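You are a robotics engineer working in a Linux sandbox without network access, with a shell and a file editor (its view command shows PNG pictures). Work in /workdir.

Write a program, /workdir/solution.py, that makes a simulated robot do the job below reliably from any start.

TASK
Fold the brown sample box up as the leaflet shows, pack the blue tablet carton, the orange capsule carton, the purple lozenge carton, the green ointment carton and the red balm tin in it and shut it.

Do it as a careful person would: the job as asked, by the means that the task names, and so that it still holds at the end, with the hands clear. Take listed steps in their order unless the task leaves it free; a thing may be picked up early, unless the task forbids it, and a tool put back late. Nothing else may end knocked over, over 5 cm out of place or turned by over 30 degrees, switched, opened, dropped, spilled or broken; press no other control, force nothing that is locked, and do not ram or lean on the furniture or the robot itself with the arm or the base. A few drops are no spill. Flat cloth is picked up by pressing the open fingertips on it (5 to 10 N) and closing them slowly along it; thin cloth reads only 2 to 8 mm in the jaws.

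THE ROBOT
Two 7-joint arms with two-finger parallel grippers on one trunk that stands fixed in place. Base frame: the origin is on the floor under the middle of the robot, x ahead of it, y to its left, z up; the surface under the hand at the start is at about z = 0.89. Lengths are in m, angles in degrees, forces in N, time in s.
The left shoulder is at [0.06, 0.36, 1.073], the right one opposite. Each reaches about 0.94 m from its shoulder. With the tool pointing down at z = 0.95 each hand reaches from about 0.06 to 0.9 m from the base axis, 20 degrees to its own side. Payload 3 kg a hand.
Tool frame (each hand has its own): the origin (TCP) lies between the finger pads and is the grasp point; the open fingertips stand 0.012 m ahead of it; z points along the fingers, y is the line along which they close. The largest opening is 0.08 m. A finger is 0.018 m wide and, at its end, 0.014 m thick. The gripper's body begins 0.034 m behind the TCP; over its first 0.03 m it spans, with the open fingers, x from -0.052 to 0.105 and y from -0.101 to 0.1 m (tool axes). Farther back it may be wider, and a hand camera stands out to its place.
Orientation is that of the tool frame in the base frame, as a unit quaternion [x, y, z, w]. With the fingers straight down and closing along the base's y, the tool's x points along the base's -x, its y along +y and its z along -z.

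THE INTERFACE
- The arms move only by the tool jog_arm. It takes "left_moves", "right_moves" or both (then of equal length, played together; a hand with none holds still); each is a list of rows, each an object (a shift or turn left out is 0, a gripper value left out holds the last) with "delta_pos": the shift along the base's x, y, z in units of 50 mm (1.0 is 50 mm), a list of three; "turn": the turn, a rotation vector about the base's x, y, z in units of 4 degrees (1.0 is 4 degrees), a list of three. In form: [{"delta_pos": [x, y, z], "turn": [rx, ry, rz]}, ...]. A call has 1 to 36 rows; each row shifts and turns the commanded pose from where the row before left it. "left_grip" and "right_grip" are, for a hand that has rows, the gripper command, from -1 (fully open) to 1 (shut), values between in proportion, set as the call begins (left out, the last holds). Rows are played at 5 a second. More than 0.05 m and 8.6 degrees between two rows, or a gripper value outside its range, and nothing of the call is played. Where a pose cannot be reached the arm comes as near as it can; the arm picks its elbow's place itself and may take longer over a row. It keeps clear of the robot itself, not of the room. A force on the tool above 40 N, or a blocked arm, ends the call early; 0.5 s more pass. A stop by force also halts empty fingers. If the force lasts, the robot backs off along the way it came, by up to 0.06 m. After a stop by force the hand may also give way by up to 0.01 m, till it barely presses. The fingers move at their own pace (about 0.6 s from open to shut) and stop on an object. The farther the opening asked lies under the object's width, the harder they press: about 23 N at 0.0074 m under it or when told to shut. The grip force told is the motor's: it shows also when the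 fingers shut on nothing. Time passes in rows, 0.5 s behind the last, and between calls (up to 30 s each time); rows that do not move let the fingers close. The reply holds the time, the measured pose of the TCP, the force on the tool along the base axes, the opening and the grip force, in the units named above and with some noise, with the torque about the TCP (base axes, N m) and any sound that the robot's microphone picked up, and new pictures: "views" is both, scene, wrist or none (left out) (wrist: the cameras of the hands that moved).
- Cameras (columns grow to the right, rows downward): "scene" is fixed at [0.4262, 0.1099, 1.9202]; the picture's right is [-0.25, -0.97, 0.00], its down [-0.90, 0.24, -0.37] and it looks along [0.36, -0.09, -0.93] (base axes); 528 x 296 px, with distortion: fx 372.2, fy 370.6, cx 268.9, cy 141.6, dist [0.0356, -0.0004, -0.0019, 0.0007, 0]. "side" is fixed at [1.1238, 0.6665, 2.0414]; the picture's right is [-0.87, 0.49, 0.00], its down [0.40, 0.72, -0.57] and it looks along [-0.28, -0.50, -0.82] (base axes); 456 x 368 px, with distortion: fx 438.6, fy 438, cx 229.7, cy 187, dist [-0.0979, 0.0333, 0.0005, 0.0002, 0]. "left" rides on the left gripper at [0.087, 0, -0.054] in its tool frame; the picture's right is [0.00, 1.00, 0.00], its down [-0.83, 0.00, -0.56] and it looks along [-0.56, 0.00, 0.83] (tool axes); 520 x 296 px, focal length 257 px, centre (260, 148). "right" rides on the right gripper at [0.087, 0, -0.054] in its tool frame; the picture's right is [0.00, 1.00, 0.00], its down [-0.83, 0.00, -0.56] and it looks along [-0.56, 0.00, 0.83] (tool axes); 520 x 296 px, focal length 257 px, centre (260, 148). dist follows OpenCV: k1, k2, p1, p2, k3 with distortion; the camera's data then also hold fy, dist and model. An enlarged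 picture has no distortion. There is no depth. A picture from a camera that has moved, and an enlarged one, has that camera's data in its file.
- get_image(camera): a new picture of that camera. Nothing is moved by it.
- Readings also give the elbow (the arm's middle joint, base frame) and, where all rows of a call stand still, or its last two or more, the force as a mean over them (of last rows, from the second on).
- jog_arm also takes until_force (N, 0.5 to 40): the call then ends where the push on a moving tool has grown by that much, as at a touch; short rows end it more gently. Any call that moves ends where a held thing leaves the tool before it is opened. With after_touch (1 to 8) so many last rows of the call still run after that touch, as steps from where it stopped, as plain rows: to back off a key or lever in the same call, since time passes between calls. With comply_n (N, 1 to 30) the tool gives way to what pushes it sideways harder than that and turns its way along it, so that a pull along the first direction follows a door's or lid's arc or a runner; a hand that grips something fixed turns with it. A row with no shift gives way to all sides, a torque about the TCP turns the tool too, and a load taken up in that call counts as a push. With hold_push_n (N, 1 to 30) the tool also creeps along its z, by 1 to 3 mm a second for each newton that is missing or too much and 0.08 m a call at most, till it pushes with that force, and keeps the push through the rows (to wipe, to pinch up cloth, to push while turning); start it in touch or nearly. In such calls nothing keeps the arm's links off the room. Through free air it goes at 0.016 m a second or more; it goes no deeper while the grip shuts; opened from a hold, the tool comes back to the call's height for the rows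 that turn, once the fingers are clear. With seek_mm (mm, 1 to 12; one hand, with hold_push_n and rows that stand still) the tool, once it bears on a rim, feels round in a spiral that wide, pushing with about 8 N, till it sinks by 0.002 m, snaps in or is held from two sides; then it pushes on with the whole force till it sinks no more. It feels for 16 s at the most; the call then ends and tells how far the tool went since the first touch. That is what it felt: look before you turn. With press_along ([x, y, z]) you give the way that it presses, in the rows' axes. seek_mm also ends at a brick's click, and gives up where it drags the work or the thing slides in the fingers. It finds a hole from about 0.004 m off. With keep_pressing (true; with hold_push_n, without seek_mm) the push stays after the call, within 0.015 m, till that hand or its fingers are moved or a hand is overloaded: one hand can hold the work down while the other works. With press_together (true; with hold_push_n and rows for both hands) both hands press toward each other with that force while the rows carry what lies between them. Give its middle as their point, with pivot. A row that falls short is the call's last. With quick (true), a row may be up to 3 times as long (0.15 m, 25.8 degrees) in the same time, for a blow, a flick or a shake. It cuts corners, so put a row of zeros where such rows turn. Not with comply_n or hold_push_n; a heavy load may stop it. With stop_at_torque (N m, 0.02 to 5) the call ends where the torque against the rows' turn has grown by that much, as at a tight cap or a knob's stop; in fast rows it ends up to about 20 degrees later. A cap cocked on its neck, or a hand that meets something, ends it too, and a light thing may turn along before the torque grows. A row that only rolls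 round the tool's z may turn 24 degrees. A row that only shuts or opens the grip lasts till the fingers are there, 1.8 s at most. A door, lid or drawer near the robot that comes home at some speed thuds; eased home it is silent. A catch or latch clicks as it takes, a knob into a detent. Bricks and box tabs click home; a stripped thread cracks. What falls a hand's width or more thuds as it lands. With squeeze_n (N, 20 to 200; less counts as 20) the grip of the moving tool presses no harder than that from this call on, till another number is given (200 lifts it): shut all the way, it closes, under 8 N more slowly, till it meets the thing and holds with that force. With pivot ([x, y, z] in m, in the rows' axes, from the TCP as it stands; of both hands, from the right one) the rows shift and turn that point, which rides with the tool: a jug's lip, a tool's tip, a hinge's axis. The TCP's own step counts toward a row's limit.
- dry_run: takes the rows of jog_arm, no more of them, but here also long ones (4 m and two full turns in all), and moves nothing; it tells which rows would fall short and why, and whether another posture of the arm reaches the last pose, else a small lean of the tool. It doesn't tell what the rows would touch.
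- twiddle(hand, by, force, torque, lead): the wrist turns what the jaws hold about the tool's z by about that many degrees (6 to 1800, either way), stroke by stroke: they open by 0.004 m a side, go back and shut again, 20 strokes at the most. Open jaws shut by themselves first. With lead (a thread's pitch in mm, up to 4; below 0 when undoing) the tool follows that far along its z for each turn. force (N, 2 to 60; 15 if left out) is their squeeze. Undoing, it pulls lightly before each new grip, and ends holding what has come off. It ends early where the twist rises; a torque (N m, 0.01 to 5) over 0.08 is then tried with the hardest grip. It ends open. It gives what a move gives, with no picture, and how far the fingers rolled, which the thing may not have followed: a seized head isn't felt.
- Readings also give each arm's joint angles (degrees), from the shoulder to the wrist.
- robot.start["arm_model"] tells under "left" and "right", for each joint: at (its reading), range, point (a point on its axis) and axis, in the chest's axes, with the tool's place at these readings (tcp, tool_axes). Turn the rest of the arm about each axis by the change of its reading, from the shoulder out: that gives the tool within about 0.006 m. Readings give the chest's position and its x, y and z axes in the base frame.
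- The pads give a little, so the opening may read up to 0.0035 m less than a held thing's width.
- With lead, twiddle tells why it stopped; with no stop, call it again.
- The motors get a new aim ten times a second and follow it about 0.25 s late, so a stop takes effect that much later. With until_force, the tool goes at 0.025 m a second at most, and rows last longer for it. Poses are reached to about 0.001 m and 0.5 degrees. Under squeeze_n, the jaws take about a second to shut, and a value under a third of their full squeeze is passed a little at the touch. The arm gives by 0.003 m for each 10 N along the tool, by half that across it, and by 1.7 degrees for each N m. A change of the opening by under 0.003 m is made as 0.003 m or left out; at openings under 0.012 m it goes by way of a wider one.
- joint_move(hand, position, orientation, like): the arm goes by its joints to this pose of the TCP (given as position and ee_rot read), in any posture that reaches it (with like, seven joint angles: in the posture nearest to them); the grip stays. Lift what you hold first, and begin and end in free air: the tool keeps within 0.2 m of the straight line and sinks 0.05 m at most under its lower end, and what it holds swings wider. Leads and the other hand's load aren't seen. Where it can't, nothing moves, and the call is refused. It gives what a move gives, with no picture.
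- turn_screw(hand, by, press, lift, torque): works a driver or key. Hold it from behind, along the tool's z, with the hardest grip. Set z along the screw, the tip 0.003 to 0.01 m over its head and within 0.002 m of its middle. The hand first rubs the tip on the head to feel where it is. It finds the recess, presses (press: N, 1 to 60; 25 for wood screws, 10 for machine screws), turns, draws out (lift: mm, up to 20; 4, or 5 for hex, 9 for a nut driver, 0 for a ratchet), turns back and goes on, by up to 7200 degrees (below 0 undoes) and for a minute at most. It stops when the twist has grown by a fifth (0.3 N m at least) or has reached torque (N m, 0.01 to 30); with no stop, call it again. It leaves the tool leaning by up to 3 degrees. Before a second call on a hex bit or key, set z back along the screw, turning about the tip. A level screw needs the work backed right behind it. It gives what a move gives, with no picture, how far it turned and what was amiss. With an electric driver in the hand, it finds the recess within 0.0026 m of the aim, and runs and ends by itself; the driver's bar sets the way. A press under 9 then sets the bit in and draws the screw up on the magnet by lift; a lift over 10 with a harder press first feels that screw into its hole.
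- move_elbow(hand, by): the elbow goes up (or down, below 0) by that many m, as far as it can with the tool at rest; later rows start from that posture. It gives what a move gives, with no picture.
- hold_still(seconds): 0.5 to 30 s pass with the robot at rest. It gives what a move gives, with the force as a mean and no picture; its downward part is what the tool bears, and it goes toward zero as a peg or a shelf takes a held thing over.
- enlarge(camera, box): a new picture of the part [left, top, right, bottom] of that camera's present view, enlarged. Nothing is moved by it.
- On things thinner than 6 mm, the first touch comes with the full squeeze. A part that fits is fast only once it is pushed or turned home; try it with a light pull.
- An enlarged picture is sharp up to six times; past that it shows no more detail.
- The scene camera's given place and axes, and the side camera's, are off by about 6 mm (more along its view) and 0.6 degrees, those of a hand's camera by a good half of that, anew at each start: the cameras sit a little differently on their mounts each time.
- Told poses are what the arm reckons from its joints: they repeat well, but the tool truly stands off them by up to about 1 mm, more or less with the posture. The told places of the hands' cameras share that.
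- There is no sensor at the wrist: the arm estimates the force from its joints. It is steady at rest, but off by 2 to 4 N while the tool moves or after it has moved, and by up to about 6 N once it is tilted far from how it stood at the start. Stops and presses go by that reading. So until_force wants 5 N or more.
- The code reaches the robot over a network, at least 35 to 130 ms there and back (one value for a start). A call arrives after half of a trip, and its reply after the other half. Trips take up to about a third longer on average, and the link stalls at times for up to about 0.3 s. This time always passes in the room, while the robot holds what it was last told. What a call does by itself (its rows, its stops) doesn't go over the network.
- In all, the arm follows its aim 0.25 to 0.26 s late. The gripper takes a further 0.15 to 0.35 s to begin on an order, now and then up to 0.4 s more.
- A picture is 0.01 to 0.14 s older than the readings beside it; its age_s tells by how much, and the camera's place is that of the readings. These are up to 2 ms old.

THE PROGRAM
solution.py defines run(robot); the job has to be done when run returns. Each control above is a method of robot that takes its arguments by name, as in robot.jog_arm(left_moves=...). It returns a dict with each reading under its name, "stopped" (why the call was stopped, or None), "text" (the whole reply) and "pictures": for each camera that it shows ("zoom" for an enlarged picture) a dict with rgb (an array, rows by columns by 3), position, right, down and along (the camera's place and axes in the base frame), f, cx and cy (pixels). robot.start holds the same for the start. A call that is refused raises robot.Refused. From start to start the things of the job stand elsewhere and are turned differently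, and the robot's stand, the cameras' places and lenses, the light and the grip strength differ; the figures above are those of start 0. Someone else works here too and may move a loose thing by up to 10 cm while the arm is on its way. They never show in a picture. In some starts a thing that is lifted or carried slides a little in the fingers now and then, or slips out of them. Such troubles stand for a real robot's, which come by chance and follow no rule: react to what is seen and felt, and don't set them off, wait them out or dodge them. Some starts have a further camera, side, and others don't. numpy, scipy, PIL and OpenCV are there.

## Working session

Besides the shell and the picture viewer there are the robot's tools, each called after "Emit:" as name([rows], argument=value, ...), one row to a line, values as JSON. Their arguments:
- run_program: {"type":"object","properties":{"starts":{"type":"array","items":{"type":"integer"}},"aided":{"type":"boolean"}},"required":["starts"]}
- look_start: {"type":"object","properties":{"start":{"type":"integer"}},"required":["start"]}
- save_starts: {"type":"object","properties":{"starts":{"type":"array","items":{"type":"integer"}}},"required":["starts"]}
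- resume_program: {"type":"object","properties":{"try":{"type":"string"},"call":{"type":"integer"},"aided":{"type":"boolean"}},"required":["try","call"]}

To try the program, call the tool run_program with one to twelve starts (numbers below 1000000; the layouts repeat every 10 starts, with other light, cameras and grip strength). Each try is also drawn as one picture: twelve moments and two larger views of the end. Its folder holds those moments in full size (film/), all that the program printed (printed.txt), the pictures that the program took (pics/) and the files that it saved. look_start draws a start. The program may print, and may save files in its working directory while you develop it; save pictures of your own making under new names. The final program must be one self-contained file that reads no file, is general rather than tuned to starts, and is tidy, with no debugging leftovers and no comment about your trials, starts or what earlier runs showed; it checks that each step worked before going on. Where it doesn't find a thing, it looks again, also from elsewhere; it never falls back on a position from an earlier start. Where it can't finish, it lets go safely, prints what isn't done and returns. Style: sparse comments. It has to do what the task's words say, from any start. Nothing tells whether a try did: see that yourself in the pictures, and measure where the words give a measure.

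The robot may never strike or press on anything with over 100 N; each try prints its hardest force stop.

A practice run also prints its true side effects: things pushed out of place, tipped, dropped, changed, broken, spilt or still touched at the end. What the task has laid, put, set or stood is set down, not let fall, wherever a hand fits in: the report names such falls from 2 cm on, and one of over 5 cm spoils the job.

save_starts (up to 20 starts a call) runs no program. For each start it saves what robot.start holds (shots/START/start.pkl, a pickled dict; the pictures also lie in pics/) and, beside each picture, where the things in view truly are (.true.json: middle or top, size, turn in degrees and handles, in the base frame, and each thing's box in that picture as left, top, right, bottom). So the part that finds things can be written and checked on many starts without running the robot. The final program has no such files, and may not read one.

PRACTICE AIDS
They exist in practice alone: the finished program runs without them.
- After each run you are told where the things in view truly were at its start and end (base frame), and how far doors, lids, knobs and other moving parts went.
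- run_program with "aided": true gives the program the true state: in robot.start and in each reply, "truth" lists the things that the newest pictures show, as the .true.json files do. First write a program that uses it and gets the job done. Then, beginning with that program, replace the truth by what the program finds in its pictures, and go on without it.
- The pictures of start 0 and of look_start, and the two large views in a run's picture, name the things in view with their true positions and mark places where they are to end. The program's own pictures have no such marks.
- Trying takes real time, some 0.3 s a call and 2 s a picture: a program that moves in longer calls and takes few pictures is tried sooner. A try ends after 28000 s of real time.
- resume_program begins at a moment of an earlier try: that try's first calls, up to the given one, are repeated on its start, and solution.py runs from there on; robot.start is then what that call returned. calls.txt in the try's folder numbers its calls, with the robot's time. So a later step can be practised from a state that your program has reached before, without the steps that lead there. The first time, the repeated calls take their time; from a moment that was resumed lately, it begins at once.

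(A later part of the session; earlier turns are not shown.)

```bash
cd /workdir && cat src/10_rig.py src/20_sight.py
```

```text
"""Fold the sample box, pack the five samples and shut it.

Box frame (mm): origin on the table under the middle of the base, v toward the
lid, u along the lid's hinge (away from the robot), w up.
"""
import itertools
import re

import cv2
import numpy as np
from scipy import ndimage, optimize
from scipy.spatial.transform import Rotation

TABLE = 0.89
HANDS = ('left', 'right')
SIDE = {'left': 1, 'right': -1}
U, V, W = np.eye(3)


class Trouble(Exception):
    pass


class Slipped(Trouble):
    pass


def sin(a):
    return np.sin(np.radians(a))


def cos(a):
    return np.cos(np.radians(a))


def unit(v):
    v = np.asarray(v, float)
    return v / np.linalg.norm(v)


def turn(axis, angle):
    return Rotation.from_rotvec(unit(axis) * np.radians(angle)).as_matrix()


def aim(z, x):
    """Tool axes with the fingers along z and the camera toward x."""
    z = unit(z)
    x = unit(x - z * (z @ x))
    return np.column_stack([x, np.cross(z, x), z])


def other(hand):
    return 'left' if hand == 'right' else 'right'


class Place:
    """A frame that lies on the table."""

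    def __init__(self, x, y, yaw):
        self.origin = np.array([x, y, TABLE])
        self.yaw = yaw
        self.axes = turn(W, yaw)

    def point(self, p):
        return self.origin + np.asarray(p, float) @ self.axes.T / 1000

    def local(self, p):
        return (np.asarray(p) - self.origin) @ self.axes * 1000

    def near(self, place, distance, angle):
        return np.linalg.norm(place.origin - self.origin) * 1000 < distance and abs(place.yaw - self.yaw) < angle

    def tip(self, p, R):
        """The tool pose that puts the middle of the fingertips at p."""
        return self.point(p - 12 * R[:, 2]), self.axes @ R


class Rig:
    """The two arms, moved along lists of poses."""

    def __init__(self, robot):
        self.robot = robot
        self.state = robot.start
        self.clicks = 0
        self.goal = {h: self.pose(h) for h in HANDS}

    def pose(self, hand):
        return (np.array(self.state[hand + '_position']),
                Rotation.from_quat(self.state[hand + '_ee_rot']).as_matrix())

    def force(self, hand):
        return np.array(self.state[hand + '_contact_force'])

    def opening(self, hand):
        return self.state[hand + '_opening'] * 1000

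    def stretch(self, hand, pose):
        """How far the wrist is from the shoulder at that pose; 0.719 is the most."""
        p, R = pose
        start = self.robot.start
        arm = (p - 0.207 * R[:, 2] - start['chest position'] - start['arm_model'][hand]['point'][0]) @ R
        return np.hypot(np.hypot(*arm[:2]) - 0.088, arm[2])

    def steps(self, hand, path, step, swing):
        p, R = self.goal[hand]
        poses = []
        for q, Q in path:
            spin = Rotation.from_matrix(Q @ R.T).as_rotvec()
            n = int(np.ceil(max(np.linalg.norm(q - p) * 1000 / step, np.degrees(np.linalg.norm(spin)) / swing, 1e-6)))
            poses += [(p + (q - p) * f, Rotation.from_rotvec(spin * f).as_matrix() @ R)
                      for f in np.arange(1, n + 1) / n]
            p, R = q, Q
        return poses

    def rows(self, hand, poses):
        return [{'delta_pos': ((q - p) / 0.05).tolist(),
                 'turn': (Rotation.from_matrix(Q @ R.T).as_rotvec(degrees=True) / 4).tolist()}
                for (p, R), (q, Q) in zip([self.goal[hand]] + poses, poses)]

    def go(self, paths, grips=None, step=40, swing=8, holding=False, **options):
        """Play the paths together. Openings and steps are in mm. Tells whether a touch ended it."""
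        for h, gap in (grips or {}).items():
            options[h + '_grip'] = float(np.clip(1 - gap / 40, -1, 1))
        todo = {h: self.steps(h, path, step, swing) for h, path in paths.items()}
        while any(todo.values()):
            count = min(36, max(map(len, todo.values())))
            part = {h: (poses + paths[h][-1:] * count)[:count] for h, poses in todo.items()}
            self.state = self.robot.jog_arm(**{h + '_moves': self.rows(h, p) for h, p in part.items()}, **options)
            self.clicks += ' '.join(re.findall(r'heard:.*', self.state['text'])).count('click')
            stopped = self.state['stopped']
            if not stopped:
                self.goal.update({h: p[-1] for h, p in part.items()})
                todo = {h: poses[count:] for h, poses in todo.items()}
                continue
            self.sync(*HANDS)
            if 'as was asked' in stopped:
                return True
            if 'left the tool' not in stopped:
                raise Trouble(stopped)
            if holding:
                raise Slipped(stopped)
            row = re.search(r'row (\d+)', stopped)
            done = int(row.group(1)) - 1 if row else count - 1
            todo = {h: self.steps(h, poses[done:] or paths[h][-1:], step, swing) for h, poses in todo.items()}
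        return False

    def move(self, hand, path, gap=None, **options):
        return self.go({hand: path}, None if gap is None else {hand: gap}, **options)

    def grip(self, hand, gap, force=200):
        self.move(hand, [self.goal[hand]], gap, squeeze_n=force)
        return self.opening(hand)

    def wait(self, seconds):
        self.state = self.robot.hold_still(seconds=seconds)

    def straighten(self, hand):
        """The elbow drifts as the wrist turns; bring it back without changing the tool's pose."""
        if abs(self.state[hand + '_joint angles'][0]) > 20:
            self.state = self.robot.joint_move(hand=hand, position=self.state[hand + '_position'],
                                               orientation=self.state[hand + '_ee_rot'], like=[0, 5, -5, 114, 59, 80, 61])
            self.sync(hand)

    def sync(self, *hands):
        self.goal.update({h: self.pose(h) for h in hands})

    def shifted(self, hand, by):
        p, R = self.goal[hand]
        return p + np.asarray(by) / 1000, R

    def route(self, hand, pose, clear):
        """Up to the height `clear`, across, and down; the wrist turns the way that its joint allows."""
        def split(R):
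            axis = np.cross(-W, R[:, 2])
            lean = axis / max(np.linalg.norm(axis), 1e-9) * np.arccos(np.clip(-R[2, 2], -1, 1))
            x = Rotation.from_rotvec(-lean).apply(R[:, 0])
            return lean, (np.degrees(np.arctan2(-SIDE[hand] * x[1], x[0])) - 65) % 360 + 65

        (p, R), (q, Q) = self.goal[hand], pose
        (lean0, twist0), (lean1, twist1) = split(R), split(Q)
        a = np.array([*p[:2], max(p[2], TABLE + clear / 1000)])
        b = np.array([*q[:2], max(q[2], TABLE + clear / 1000)])
        n = int(max(np.linalg.norm(b - a) / 0.038,
                    (abs(twist1 - twist0) + np.degrees(np.linalg.norm(lean1 - lean0))) / 7.8)) + 1
        path = [(a, R)]
        for f in np.linspace(0, 1, n + 1)[1:]:
            twist = twist0 + (twist1 - twist0) * f
            upright = aim(-W, np.array([cos(twist), -SIDE[hand] * sin(twist), 0]))
            path.append((a + (b - a) * f, Rotation.from_rotvec(lean0 + (lean1 - lean0) * f).as_matrix() @ upright))
        return path + [pose]

    def travel(self, poses, grips=None, clear=100):
        """Through free air, at one height or at one for each hand. Tells whether they got there."""
        self.go({h: self.route(h, pose, clear[h] if isinstance(clear, dict) else clear) for h, pose in poses.items()}, grips)
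        self.sync(*poses)
        return all(np.linalg.norm(self.goal[h][0] - p) < 0.006 for h, (p, _) in poses.items())



# ------------------------------------------------------------------ pictures

# Middle hue, its tolerance and the least saturation.
COLOURS = {'brown': (35, 19, 0.14), 'blue': (220, 20, 0.10), 'orange': (23, 8.5, 0.19),
           'purple': (265, 22, 0.09), 'green': (138, 35, 0.08), 'red': (3, 12, 0.17)}


def contours(mask, gap):
    mask = cv2.morphologyEx(mask.astype(np.uint8), cv2.MORPH_CLOSE, cv2.getStructuringElement(cv2.MORPH_ELLIPSE, (gap, gap)))
    return cv2.findContours(mask, cv2.RETR_EXTERNAL, cv2.CHAIN_APPROX_NONE)[0]


def solid(mask):
    return cv2.drawContours(np.zeros(mask.shape, np.uint8), contours(mask, 9), -1, 1, -1)


def edge_distance(mask):
    """Pixels to the mask's edge, below 0 inside."""
    return cv2.distanceTransform(1 - mask, cv2.DIST_L2, 5) - cv2.distanceTransform(mask, cv2.DIST_L2, 5) + mask - 0.5


def read(image, pixels, outside=0):
    return ndimage.map_coordinates(image, pixels.T[::-1], order=1, cval=outside, output=float)


def prism(outline, low, high, first=0):
    """Corners and faces (top, bottom, then the sides) of an upright prism."""
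    outline = np.array(outline, float)
    if cv2.contourArea(outline.astype(np.float32), True) < 0:
        outline = outline[::-1]
    n = len(outline)
    corners = np.array([[*p, w] for w in (high, low) for p in outline])
    faces = [range(n), range(2 * n - 1, n - 1, -1)] + [(i, i + n, (i + 1) % n + n, (i + 1) % n) for i in range(n)]
    return corners, [np.array(face) + first for face in faces]


class Camera:
    """A hand's camera, with its white balance and the error of its mount (mm and degrees)."""

    def __init__(self):
        self.white = None
        self.error = np.zeros(6)

    def balanced(self, rgb):
        if self.white is None:
            pixels = rgb[::3, ::3].reshape(-1, 3) + 1.0
            pixels = pixels[pixels.sum(1) > 0.5 * np.percentile(pixels.sum(1), 90)]
            tint = pixels / pixels.mean(1, keepdims=True)
            warmth = tint[:, 0] - tint[:, 2]
            self.white = np.median(tint[warmth < np.percentile(warmth, 10) + 0.1], 0)
        return (rgb / self.white / 255).astype(np.float32)


class View:
    """A picture from a hand's camera, at twice its size."""

    def __init__(self, camera, picture, opening):
        self.camera = camera
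        self.position = np.array(picture['position'])
        self.axes = np.column_stack([picture[k] for k in ('right', 'down', 'along')])
        self.f, self.centre = 2 * picture['f'], 2 * np.array([picture['cx'], picture['cy']]) - 0.5
        self.image = cv2.GaussianBlur(cv2.resize(camera.balanced(picture['rgb']), None, fx=2, fy=2), (0, 0), 1.2)
        self.hue, saturation, self.value = cv2.split(cv2.cvtColor(self.image, cv2.COLOR_RGB2HSV))
        self.saturation = saturation * self.value / (self.value + 0.15)
        rows, columns = np.indices(self.hue.shape)
        self.valid = np.zeros(self.hue.shape, np.uint8)
        self.valid[6:-6, 6:-6] = ((rows < 420) | (abs(columns - self.centre[0]) < 2.3 * opening - 28))[6:-6, 6:-6]

    def mask(self, colour, strictness=1):
        hue, tolerance, least = COLOURS[colour]
        return solid((abs((self.hue - hue + 180) % 360 - 180) < tolerance) & (self.saturation > least * strictness))

    def frame(self, error=None):
        error = self.camera.error if error is None else error
        return self.position + self.axes @ error[:3] / 1000, self.axes @ Rotation.from_rotvec(error[3:], degrees=True).as_matrix()

    def project(self, points, error=None):
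        position, axes = self.frame(error)
        d = (points - position) @ axes
        return self.centre + self.f * d[:, :2] / np.maximum(d[:, 2:], 0.01)

    def on_plane(self, pixels, height):
        position, axes = self.frame()
        rays = np.column_stack([(pixels - self.centre) / self.f, np.ones(len(pixels))]) @ axes.T
        return position + rays * (TABLE + height / 1000 - position[2]) / np.minimum(rays[:, 2:], -0.05)


def facing(faces, pixels):
    return [face for face in faces if cv2.contourArea(pixels[face].astype(np.float32), True) < 0]


def draw(faces, pixels, shape):
    mask = np.zeros(shape, np.uint8)
    for face in facing(faces, pixels):
        cv2.fillPoly(mask, [np.round(pixels[face] * 8).astype(np.int32)], 1, shift=3)
    return solid(mask)


def outline(faces, pixels, view):
    """Points on the model's silhouette, as weights of its corners, and how far off its edge each is."""
    edges = np.array(sorted({tuple(sorted(edge)) for face in facing(faces, pixels) for edge in zip(face, np.roll(face, 1))}))
    counts = np.minimum(np.linalg.norm(pixels[edges[:, 0]] - pixels[edges[:, 1]], axis=1) // 8, 150).astype(int)
    a, b = np.repeat(edges, counts, 0).T
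    f = np.concatenate([(np.arange(n) + 0.5) / n for n in counts])
    points = pixels[a] + (pixels[b] - pixels[a]) * f[:, None]
    depth = read(edge_distance(draw(faces, pixels, view.valid.shape)), points)
    keep = np.flatnonzero((depth > -2) & (read(view.valid, points) > 0.99))
    weights = np.zeros((len(keep), len(pixels)))
    weights[range(len(keep)), a[keep]] = 1 - f[keep]
    weights[range(len(keep)), b[keep]] = f[keep]
    return weights, depth[keep]


def fit(views, masks, faces, project, guess, spread, scales=(24, 16, 10, 6, 4, 3, 2, 2)):
    """Lay a model's silhouette on the masks' edges. Gives its parameters and the misses in pixels."""
    distances = [edge_distance(mask) for mask in masks]
    guess, spread = np.append(guess, 0.0), np.append(spread, 1.0)
    free, p = np.flatnonzero(spread), guess.copy()

    def misses(q):
        return np.concatenate([read(distance, weights @ pixels, 99) - depth - q[-1] for distance, pixels, (weights, depth)
                               in zip(distances, project(q[:-1]), outlines)])

    for scale in scales:
        outlines = [outline(faces, pixels, view) for view, pixels in zip(views, project(p[:-1]))]
        for _ in range(2):
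            miss = misses(p)
            steps = np.diag(spread)[free] * 0.02
            slope = np.array([misses(p + step) - miss for step in steps]) / 0.02
            weight = 0.25 / (1 + (miss / scale) ** 2) ** 2 * (abs(slope).max(0, initial=0) < 1000)
            p[free] -= spread[free] * np.linalg.solve((slope * weight) @ slope.T + np.eye(len(free)),
                                                      (slope * weight) @ miss + (p - guess)[free] / spread[free])
    return p[:-1], misses(p)


def agreement(miss):
    return np.sum(abs(miss) < 3) / max(len(miss), 20)


# ------------------------------------------------------------------ the box

HALF_U, HALF_V, WALL = 96.5, 74.0, 47.0


def blank():
    """Each panel's parent, its outward direction and distance to its hinge, and its outline when flat."""
    def mirrored(*half):
        return list(half) + [(-u, v) for u, v in half[::-1]]

    panels = {'base': (None, V, 0, mirrored((96.5, -74), (96.5, 74))),
              'front': ('base', -V, 74, mirrored((96.5, -74), (96.5, -121))),
              'top': ('front', -V, 121, mirrored((94.3, -121), (94.3, -128))),
              'inner': ('top', -V, 128, mirrored((92, -128), (92, -172), (69, -172), (67, -175), (36, -175), (34, -172))),
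              'back': ('base', V, 74, mirrored((96.5, 74), (96.5, 121))),
              'lid': ('back', V, 121, mirrored((92.9, 121), (92.9, 259))),
              'flap': ('lid', V, 259, mirrored((87.4, 259), (75.4, 298)))}
    side = (96.5, -70.5), (143, -70.5), (143, 70.5), (96.5, 70.5)
    wing = (92, 125), (104, 132), (115, 142.7), (125, 158.8), (130.8, 170.6), (130.8, 237.3), (92, 252.8)
    for s, name in ((-1, 'near'), (1, 'far')):
        panels[name + ' side'] = 'base', s * U, 96.5, [(s * u, v) for u, v in side]
        panels[name + ' wing'] = 'lid', s * U, 92, [(s * u, v) for u, v in wing]
        for e, end, tip in ((-1, 'front', 129.7), (1, 'back', 125)):
            ear = (99, 70.5), (141.2, 70.5), (141.2, tip - 19.7), (131.4, tip), (99, tip)
            panels[f'{name} {end} ear'] = name + ' side', e * V, 70.5, [(s * u, e * v) for u, v in ear]
    return panels


class Box(Place):
    """Where the box lies and how far each panel is folded."""

    PANELS = blank()
    FLAT, FACES = {}, []
    for name, panel in PANELS.items():
        FLAT[name], faces = prism(panel[3], 0, 3, sum(map(len, FLAT.values())))
        FACES += faces

    def __init__(self, x, y, yaw, angles=()):
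        super().__init__(x, y, yaw)
        self.angles = {**dict.fromkeys(self.PANELS, 0.0), **dict(angles)}

    def at(self, place):
        return Box(*place.origin[:2], place.yaw, self.angles)

    def lid(self):
        return self.angles['back'] + self.angles['lid']

    def holds(self, place):
        return self.angles['front'] > 0 and all(abs(self.local(place.origin)[:2]) < (HALF_U, HALF_V))

    def hides(self, points, eye):
        """Which points lie behind one of the three standing walls; all in the box frame."""
        def zone(p):
            u, v = abs(p[..., 0]), p[..., 1]
            return np.where(v > HALF_V, 0, 1 * ((u < 98) & (v > -76)) + ((u < 95) & (v > -66)))

        above = points + (eye - points) * np.maximum(49 - points[..., 2:], 0) / (eye[2] - points[..., 2:])
        return (zone(points) != zone(above)) & (self.angles['front'] > 0)

    def edges(self):
        corners = self.corners()
        return np.vstack([np.linspace(corners[face], corners[np.roll(face, 1)], 30).reshape(-1, 3) for face in self.FACES])

    def corners(self):
        frames = {None: (np.eye(3), np.zeros(3))}
        for name, (parent, out, distance, _) in self.PANELS.items():
            R, shift = frames[parent]
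            tilt = np.outer(W, out) - np.outer(out, W)
            Q = np.eye(3) + sin(self.angles[name]) * tilt + (1 - cos(self.angles[name])) * tilt @ tilt
            hinge = distance * out + 1.5 * W
            frames[name] = R @ Q, shift + R @ (hinge - Q @ hinge)
        return self.point(np.vstack([flat @ frames[name][0].T + frames[name][1] for name, flat in self.FLAT.items()]))

    def searched(self, views, reach=0.14):
        """The best match on a coarse map of the table, within reach of this place."""
        cell, half, n = 0.005, 66, 66 + int(reach / 0.005)
        grid = np.array([(x, y, 0) for y in range(-n, n + 1) for x in range(-n, n + 1)]) * cell + self.origin
        maps = [read((2.0 * view.mask('brown') - 1) * view.valid, view.project(grid)).reshape(2 * n + 1, -1).astype(np.float32)
                for view in views]
        found = []
        for yaw in self.yaw + np.arange(-44, 45, 4):
            corners, score = Box(*self.origin[:2], yaw, self.angles).corners(), 0
            for view, seen in zip(views, maps):
                shadow = (view.on_plane(view.project(corners), 0) - self.origin)[:, :2] / cell + half
                stencil = np.zeros((2 * half + 1,) * 2, np.float32)
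                for face in self.FACES:
                    cv2.fillPoly(stencil, [np.round(shadow[face]).astype(np.int32)], 1)
                score = score + cv2.matchTemplate(seen, stencil, cv2.TM_CCORR)
            _, best, _, where = cv2.minMaxLoc(score)
            found.append((best, *(self.origin[:2] + (np.array(where) - n + half) * cell), yaw))
        return Box(*max(found)[1:], self.angles)

    def fitted(self, views, hinges=(), cameras=()):
        """The place, those hinges and those cameras' errors, refined. Also gives the share of the edge that agrees."""
        def unpack(p):
            return Box(*p[:3], {**self.angles, **dict(zip(hinges, p[3:]))}), dict(zip(cameras, p[3 + len(hinges):].reshape(-1, 6)))

        def project(p):
            box, errors = unpack(p)
            corners = box.corners()
            return [view.project(corners, errors.get(view.camera)) for view in views]

        p, miss = fit(views, [view.mask('brown') for view in views], self.FACES, project,
                      [*self.origin[:2], self.yaw, *(self.angles[name] for name in hinges)] + [0] * 6 * len(cameras),
                      [0.02, 0.02, 5] + [4] * len(hinges) + [3, 3, 5, 0.4, 0.4, 0.4] * len(cameras))
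        box, errors = unpack(p)
        for camera, error in errors.items():
            camera.error = error
        return box, agreement(miss)

    def scanned(self, views, hinge):
        """With that hinge at the angle that explains the pictures best, or left as it is if they don't tell."""
        masks = [view.mask('brown') for view in views]

        def wrong(box):
            corners = box.corners()
            return sum(np.count_nonzero((draw(self.FACES, view.project(corners), mask.shape) ^ mask) & view.valid)
                       for view, mask in zip(views, masks))

        others = [Box(*self.origin[:2], self.yaw, {**self.angles, hinge: angle}) for angle in range(0, 121, 8)]
        return min([self] + others, key=lambda box: wrong(box) + 150 * (box is not self))

    def overhang(self, view):
        """For points along the expected silhouette, how many mm of card lie beyond them."""
        corners = self.corners()
        pixels = view.project(corners)
        weights, _ = outline(self.FACES, pixels, view)
        depth = (weights @ corners - view.position) @ view.axes[:, 2]
        return -read(edge_distance(view.mask('brown')), weights @ pixels) * depth * 1000 / view.f
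```

```bash
cd /workdir && cat src/30_samples.py src/40_look.py
```

```text
# ------------------------------------------------------------------ the samples

SMALL = 16, 10, 6, 4, 3, 2


def skin(size):
    """Points spread over a carton or a tin, and their normals."""
    points, normals = [], []
    for axis, sign in itertools.product(range(3), (-1, 1)):
        lines = [[sign * s / 2] if i == axis else ((np.arange(s // 5) + 0.5) / (s // 5) - 0.5) * s for i, s in enumerate(size)]
        points += itertools.product(*lines)
        normals += [sign * np.eye(3)[axis]] * (len(points) - len(normals))
    points, normals = np.array(points), np.array(normals)
    if size[0] != size[1]:
        return points, normals
    rim = normals[:, 2] == 0
    normals[rim] = [unit(p * (1, 1, 0)) for p in points[rim]]
    points[rim, :2] = normals[rim, :2] * size[0] / 2
    keep = np.hypot(*points.T[:2]) < size[0] / 2 + 0.1
    return points[keep], normals[keep]


class Sample:
    """It is lowered into the box at the first spot, set down at the second and pushed to the third."""

    def __init__(self, name, size, hand, slack, *spots):
        self.name, self.size, self.hand, self.slack = name, np.array(size, float), hand, slack
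        self.spots = [np.array([*spot, 3.0]) for spot in spots]
        self.colour, self.round = name.split()[0], size[0] == size[1]
        self.heading = 0 if hand == 'left' else -90
        self.seen = self.upset = False
        self.lay(None, 4)
        a, b, height = self.size / (2, 2, 1)
        if self.round:
            self.corners, self.faces = prism([(a * cos(t), b * sin(t)) for t in range(0, 360, 20)], 0, height)
        else:
            # Only a band of a carton's top is coloured.
            corners, faces = prism([(-a, -b), (a, -b), (a, b), (-a, b)], 0, height)
            self.corners = np.vstack([corners, [(-a, -0.2 * b, height), (a, -0.2 * b, height)]])
            self.faces = [np.array([8, 9, 2, 3])] + faces[3:]
        self.skin, self.normals = skin(self.size)

    def lay(self, place, level, pitch=0, on_side=False):
        self.place, self.level, self.pitch = place, level, pitch
        self.lying = self.size[[0, 2, 1]] if on_side else self.size

    def handy(self, x, y, yaw):
        """Of its two ends, the one that suits its hand's wrist."""
        middle = 30 if self.hand == 'left' else -90
        return Place(x, y, (yaw - middle + 90) % 180 + middle - 90)

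    def tall(self):
        return self.lying[0] * abs(sin(self.pitch)) + self.lying[2] * cos(self.pitch)

    def points(self):
        return self.place.point(self.skin * self.lying / self.size @ turn(V, self.pitch) + (self.level + self.tall() / 2) * W)

    def patches(self, view, mask):
        """Middle and direction of each patch of its colour that is about its size."""
        length, width, height = self.size
        pieces = [contour[:, 0] for contour in contours(mask, 31) if len(contour) > 25]
        pieces = sorted(pieces, key=len)[-5:]
        # Glare may cut a patch in two.
        for pixels in pieces + [np.vstack(pair) for pair in itertools.combinations(pieces, 2)]:
            points = view.on_plane(pixels, self.level + (0 if self.round else height - 2))[:, :2] * 1000
            middle, sides, yaw = cv2.minAreaRect(points.astype(np.float32))
            if len(pixels) > 50 and 0.6 * length < max(sides) < length + 45 and 8 < min(sides) < width + 35:
                if self.round:
                    away = unit(middle - view.position[:2] * 1000)
                    middle = middle + away * (width / 2 + min((points - middle) @ away))
                yield *np.divide(middle, 1000), yaw + 90 * (sides[0] < sides[1])

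    def lettering(self, view, place):
        """How plainly dark print shows where the white stripe should be."""
        length, width, height = self.size
        line = [(u, v * width, self.level + height) for v in (-0.34, -0.3, -0.26) for u in np.linspace(-0.2, 0.2, 40) * length]
        pixels = view.project(place.point(line))
        value = read(view.value * (view.saturation < 0.12), pixels).reshape(3, -1)
        return np.mean(ndimage.grey_closing(value, (1, 13)) - value) / view.value.mean() * np.mean(value > 0) ** 2

    def centred(self, view, place):
        """Moved along its length to where both ends of the top lie on steps in colour."""
        length, width, height = self.size
        along = np.arange(-length / 2 - 14, length / 2 + 14.1, 0.5)
        steps = 0
        for v in (-0.45, -0.16, -0.04, 0.45):
            pixels = view.project(place.point([(u, v * width, self.level + height) for u in along]))
            colours = np.array([read(channel, pixels, np.nan) for channel in cv2.split(view.image)])
            steps = steps + np.linalg.norm(ndimage.gaussian_filter1d(np.log(colours + 0.1), 1.6, order=1), axis=0) ** 0.7
        both = steps[:57] * steps[-57:]
        shift = 0 if np.isnan(both[18:39]).any() else np.nanargmax(both) / 2 - 14
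        return Place(*place.point(shift * U)[:2], place.yaw)

    def label(self, view, place):
        """How plainly a pale disc in a red rim shows near that place, and where."""
        u, v = np.mgrid[-44:44.1:0.5, -44:44.1:0.5]
        pixels = view.project(place.point(np.column_stack([u.ravel(), v.ravel(), np.full(u.size, self.level + self.size[2])])))
        red, green, _ = (read(channel, pixels).reshape(u.shape) for channel in cv2.split(view.image))
        redness = np.clip((red - green) / (red + green + 0.1), 0, 0.25).astype(np.float32)
        radius = np.hypot(u, v)[40:-40, 40:-40] / self.size[0] * 2
        rim, disc = abs(radius - 0.96) < 0.04, abs(radius - 0.82) < 0.06
        match = cv2.matchTemplate(redness, (rim / rim.sum() - disc / disc.sum()).astype(np.float32), cv2.TM_CCORR)
        _, best, _, (j, i) = cv2.minMaxLoc(match)
        return best, Place(*place.point([i / 2 - 20, j / 2 - 20, 0])[:2], place.yaw)

    def sightings(self, view):
        """A score, about 1 at best, and a place for each way that it might lie."""
        def project(p):
            return [view.project(Place(*p).point(self.corners + self.level * W))]

        for mask in (view.mask(self.colour), view.mask(self.colour, 2.3)):
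            for x, y, yaw in self.patches(view, mask):
                if self.round:
                    p, miss = fit([view], [mask], self.faces, project, [x, y, self.heading], [0.01, 0.01, 0], SMALL)
                    contrast, place = self.label(view, Place(*p))
                    yield 0.2 + 0.5 * agreement(miss / 2) + 5 * contrast, place if contrast > 0.04 else Place(*p)
                    continue
                # Sides that lie in shadow are missing from the mask.
                for faces, turned in itertools.product((self.faces, self.faces[:1]), (yaw, yaw + 180)):
                    p, miss = fit([view], [mask], faces, project, [x, y, turned], [0.01, 0.01, 10], SMALL)
                    place = self.centred(view, Place(*p))
                    yield agreement(miss) + 3 * min(self.lettering(view, place), 0.1) - 0.2, self.handy(*place.origin[:2], place.yaw)

    def posed(self, views, box):
        """The middle and the axes, tilted or not, that best explain its colour in the views; in the box frame."""
        masks = [cv2.GaussianBlur((2.0 * view.mask(self.colour) - 1) * view.valid, (0, 0), 2) for view in views]
        coloured = np.where(self.round | (abs(self.normals[:, 0]) + (self.normals[:, 2] < 0) > 0), 1,
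                            np.where(self.normals[:, 2] > 0, self.skin[:, 1] > -0.1 * self.size[1], 0.2))

        def seen(view, mask, points):
            hidden = box.hides(points, box.local(view.frame()[0]))
            return read(mask, view.project(box.point(points).reshape(-1, 3))).reshape(hidden.shape) * ~hidden

        def scores(middles, axes):
            points = middles[:, None] + self.skin @ axes.transpose(0, 2, 1)
            total = 0
            for view, mask in zip(views, masks):
                rays = box.local(view.frame()[0]) - middles
                area = np.maximum((rays[:, None] @ axes)[:, 0] @ self.normals.T, 0) / np.linalg.norm(rays, axis=1)[:, None] ** 3
                total = total + (area * coloured * seen(view, mask, points)).sum(1) * rays[:, 2] ** 2 / len(views)
            return total * 25 / self.size[0] / self.size[1] - 0.03 * np.maximum(-points[..., 2].min(1), 0)

        grid = box.local(self.place.origin) + np.mgrid[-120:121:4, -120:121:4, 8:60:4].transpose(1, 2, 3, 0)
        votes = ndimage.uniform_filter(sum(seen(view, mask, grid) for view, mask in zip(views, masks)), (7, 7, 3))
        starts = itertools.product((0, 45, 90, 135, 180, 225, 270, 315), (-45, 0, 45), (0, 90, 180, 270))
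        axes = Rotation.from_euler('ZYX', list(starts), degrees=True).as_matrix()
        middles = np.tile(grid.reshape(-1, 3)[votes.argmax()], (len(axes), 1))
        random = np.random.default_rng(0)
        for spread, keep in zip(np.geomspace(8, 0.4, 28), np.geomspace(len(axes), 4, 28).astype(int)):
            steps = random.normal(0, spread, (len(axes), 24, 6)) * (np.arange(24) > 0)[:, None]
            middles = (middles[:, None] + steps[..., :3]).reshape(-1, 3)
            axes = Rotation.from_rotvec(2 * steps[..., 3:].reshape(-1, 3), degrees=True).as_matrix() @ np.repeat(axes, 24, 0)
            score = scores(middles, axes)
            best = score.reshape(-1, 24).argmax(1) + np.arange(0, len(score), 24)
            best = best[np.argsort(-score[best])[:keep]]
            middles, axes = middles[best], axes[best]
        return score[best[0]], middles[0], axes[0]

    def settle(self, box, middle, axes):
        """Note that pose as a heading and a pitch about whichever of its axes lies most level."""
        if self.round:
            across = unit(np.cross(W, axes[:, 2]) + 1e-6 * U)
            along, on_side = np.cross(across, axes[:, 2]), False
        else:
            on_side = abs(axes[2, 1]) > abs(axes[2, 2]) + 0.2
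            along, across = axes[:, 0], axes[:, 2 if on_side else 1]
        place = self.handy(*box.point(middle)[:2], box.yaw + np.degrees(np.arctan2(-across[0], across[1])))
        pitch = np.degrees(np.arctan(along[2] / (along @ box.axes.T @ place.axes[:, 0])))
        self.lay(place, 0, pitch * (abs(pitch) > 9), on_side)
        level = middle[2] - self.tall() / 2
        self.level = level if level > 9 else 3 if box.holds(place) else np.clip(level, 0, 4)
        self.upset = axes[2, 2] < cos(14) or level > 9


class Grip:
    """A way to hold a sample: the hand's heading and lean, and where its fingertips are."""

    def __init__(self, item, lean, turned, part, play):
        length, width, _ = item.lying
        self.place, self.lean = item.handy(*item.place.origin[:2], item.place.yaw + turned), lean
        self.width = length if turned else width
        self.gap = min(self.width + play, 80)
        self.offset = part * length * cos(item.pitch)
        self.bite = max(item.tall() / 2 - part * length * sin(item.pitch) - 1.5 + min(item.level, 4) / 2, item.tall() - 40)
        self.plain = not (lean or part or item.pitch or turned and not item.round)

    def pose(self, place, level, lean=0):
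        tips = np.array([-self.offset, 0, level + self.bite + 8 * abs(sin(lean))])
        return place.tip(tips, aim(sin(lean) * U - cos(lean) * W, U))

    def hits(self, level, points):
        """How many of those points the fingers, the hand's body or its camera would meet."""
        p, R = self.pose(self.place, level, self.lean)
        x, y, z = ((points - p) @ R * 1000).T
        fingers = (abs(x) < 11) & (abs(y) < self.gap / 2 + 15) & (z < 13)
        body = ((abs(x) < 34) & (abs(y) < 102) | (abs(x - 60) < 47) & (abs(y) < 25)) & (z < -33)
        return np.count_nonzero(fingers | body)


def samples():
    return [Sample('blue tablet carton', (72, 42, 19), 'right', (5, 6), (-36, 18), (-42, 18), (-62, 30)),
            Sample('orange capsule carton', (72, 42, 19), 'right', (5, 6), (8, 18), (3, 18), (-17, 30)),
            Sample('purple lozenge carton', (66, 38, 18), 'left', (8, 8), (46, -10), (46, 6), (46, 45)),
            Sample('green ointment carton', (95, 27, 20), 'left', (8, 7), (22, -28), (22, -28), (-28, -37)),
            Sample('red balm tin', (47, 47, 19), 'right', (12, 16), (49, -6), (49, -6), (49, -6))]


# ------------------------------------------------------------------ looking

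SHIFTS = 0 * U, 0 * U, 40 * U + 70 * V, -20 * U - 70 * V
FARTHEST = {'left': 1.1, 'right': 0.92}
SEARCH = {'left': [(0.93, 0.22), (0.75, 0.48), (0.78, 0.2), (0.8, 0.0), (0.93, 0.4)],
          'right': [(0.73, -0.32), (0.66, -0.3), (0.7, -0.05), (0.85, -0.25), (0.72, -0.5)]}


def leaning(hand, lean, camera=1):
    """Fingers tilted toward the box from the hand's own side, closing along u, camera on top (1) or below (-1)."""
    return aim(-SIDE[hand] * sin(lean) * V - cos(lean) * W, -SIDE[hand] * camera * V)


class Looking:
    """Keeps track of the box and the samples with the hands' cameras."""

    def __init__(self, robot):
        self.rig = Rig(robot)
        self.cameras = {hand: Camera() for hand in HANDS}
        self.box = Box(0.68, 0, 0)
        self.views = []

    def view(self, hand):
        return View(self.cameras[hand], self.rig.robot.get_image(camera=hand)['pictures'][hand], self.rig.opening(hand))

    def views_from(self, poses):
        self.rig.travel(poses, dict.fromkeys(poses, 80), self.clearance(160))
        return [self.view(hand) for hand in poses]

    def clearance(self, least=100):
        """Heights to travel at; only the left hand has the lid in its way."""
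        return {'left': max((self.box.corners()[:, 2].max() - TABLE) * 1000 + 55, least), 'right': least}

    def settle(self, box, hinges):
        folded = [name for name, angle in box.angles.items() if angle > 0 or name in hinges]
        for _ in range(2 if hinges else 1):
            for hinge in hinges:
                box = box.scanned(self.views, hinge)
            box, agreed = box.fitted(self.views, folded)
        return agreed, box

    def survey(self, shift):
        self.views = self.views_from({h: (np.minimum(self.box.point(shift + [0, 62 + 260 * SIDE[h], 230]), [0.74, 1, 2]),
                                          leaning(h, 58)) for h in HANDS})

    def look(self, *hinges):
        """Find the box from both its ends, and how far those hinges are folded."""
        for shift in SHIFTS:
            before = self.box
            self.survey(shift)
            agreed, box = self.settle(before, hinges)
            if agreed < 0.85:
                agreed, box = max((agreed, box), self.settle(before.searched(self.views).fitted(self.views)[0], hinges),
                                  key=lambda found: found[0])
            if agreed > 0.55:
                self.box = box
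            if agreed > 0.7 and box.near(before, 60, 25):
                for hand in HANDS:
                    self.rig.straighten(hand)
                return
        raise Trouble('the box is not to be seen in any shape that I know')

    def calibrate(self):
        """Work out how the cameras sit on their mounts, from four pictures of the flat blank."""
        for shift in SHIFTS:
            self.survey(shift)
            self.box, _ = self.box.searched(self.views).fitted(self.views)
            close = self.views_from({h: (np.minimum(self.box.point([-20, 62 + 170 * SIDE[h], 170]), [0.7, 1, 2]),
                                         aim(-W, -U)) for h in HANDS})
            self.box, agreed = self.box.fitted(self.views + close, cameras=list(self.cameras.values()))
            if agreed > 0.8:
                return
            for camera in self.cameras.values():
                camera.error = np.zeros(6)
        raise Trouble('the flat box is not to be seen')

    def confirm(self, *hands):
        beyond = np.concatenate([self.box.overhang(self.view(hand)) for hand in hands])
        if len(beyond) > 20 and (np.mean(beyond > 7) > 0.25 or np.mean(abs(beyond) < 7) < 0.15):
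            raise Trouble('the box is not where it was')

    def approach(self, poses, grips, clear=100):
        if not self.rig.travel(poses, grips, clear):
            raise Trouble('the box is out of reach')
        self.confirm(*poses)

    def sight(self, item, views, where=lambda place: True):
        """Tells whether the sample shows in those views, and notes its place."""
        found = [(score, place) for view in views for score, place in item.sightings(view)
                 if score > 0.5 and where(place) and place.origin[0] < FARTHEST[item.hand]]
        if not found:
            return False
        # In the box, a neighbour's white stripe can pass for its own.
        packed = item.place and self.box.holds(item.place)
        _, place = max(found, key=lambda found: found[0] + (0.15 if packed and found[1].near(item.place, 8, 360) else 0))
        level = 3 if self.box.holds(place) else 2 if item.place and not place.near(item.place, 25, 360) else item.level
        item.lay(place, level)
        item.seen, item.upset = True, False
        return True

    def find(self, item):
        for x, y in ([item.place.origin[:2]] if item.place else []) + SEARCH[item.hand]:
            pose = np.array([np.clip(x - 0.14, 0.45, 0.78), y, TABLE + 0.235]), aim(sin(10) * U - cos(10) * W, -U)
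            views = self.views_from({item.hand: pose})
            if self.sight(item, views):
                return views
        raise Trouble(f'the {item.name} is not to be seen')

    def inspect(self, item):
        """Look at a sample from three sides, since it may lie tilted or turned over."""
        for _ in range(3):
            before, views = item.place, []
            over = Place(np.clip(before.origin[0], 0.5, 0.78), before.origin[1], 0)
            for yaw in (0, 120, 240):
                views += self.views_from({item.hand: over.tip(140 * W, aim(-W, turn(W, yaw * SIDE[item.hand]) @ U))})
            score, *pose = item.posed(views, self.box)
            if score < 0.2:
                self.find(item)
                continue
            item.settle(self.box, *pose)
            if item.place.near(before, 70, 360):
                item.seen = True
                return
        raise Trouble(f'the {item.name} is not where it seems to be')

    def back_off(self):
        """Open what is pinched and draw both hands back the way that their fingers point."""
        rig = self.rig
        for hand in HANDS:
            for _ in range(3):
                try:
                    if rig.opening(hand) > 1.5:
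                        rig.move(hand, [rig.shifted(hand, 2 * W)] * 4, rig.opening(hand) + 10)
                    if rig.goal[hand][0][2] < TABLE + 0.2:
                        rig.move(hand, [rig.shifted(hand, 4 * W - 10 * rig.goal[hand][1][:, 2]),
                                        rig.shifted(hand, 15 * W - 70 * rig.goal[hand][1][:, 2])], step=10)
                    break
                except Trouble:
                    continue

    def repeat(self, step, done, *hinges, look=True, tries=4):
        """Do the step and look, until it has worked."""
        for _ in range(tries):
            if done():
                return
            try:
                step()
            except Trouble as trouble:
                print('Trying again:', trouble)
                self.back_off()
            if look:
                self.look(*hinges)
        if not done():
            raise Trouble(f'it did not work in {tries} tries')
```

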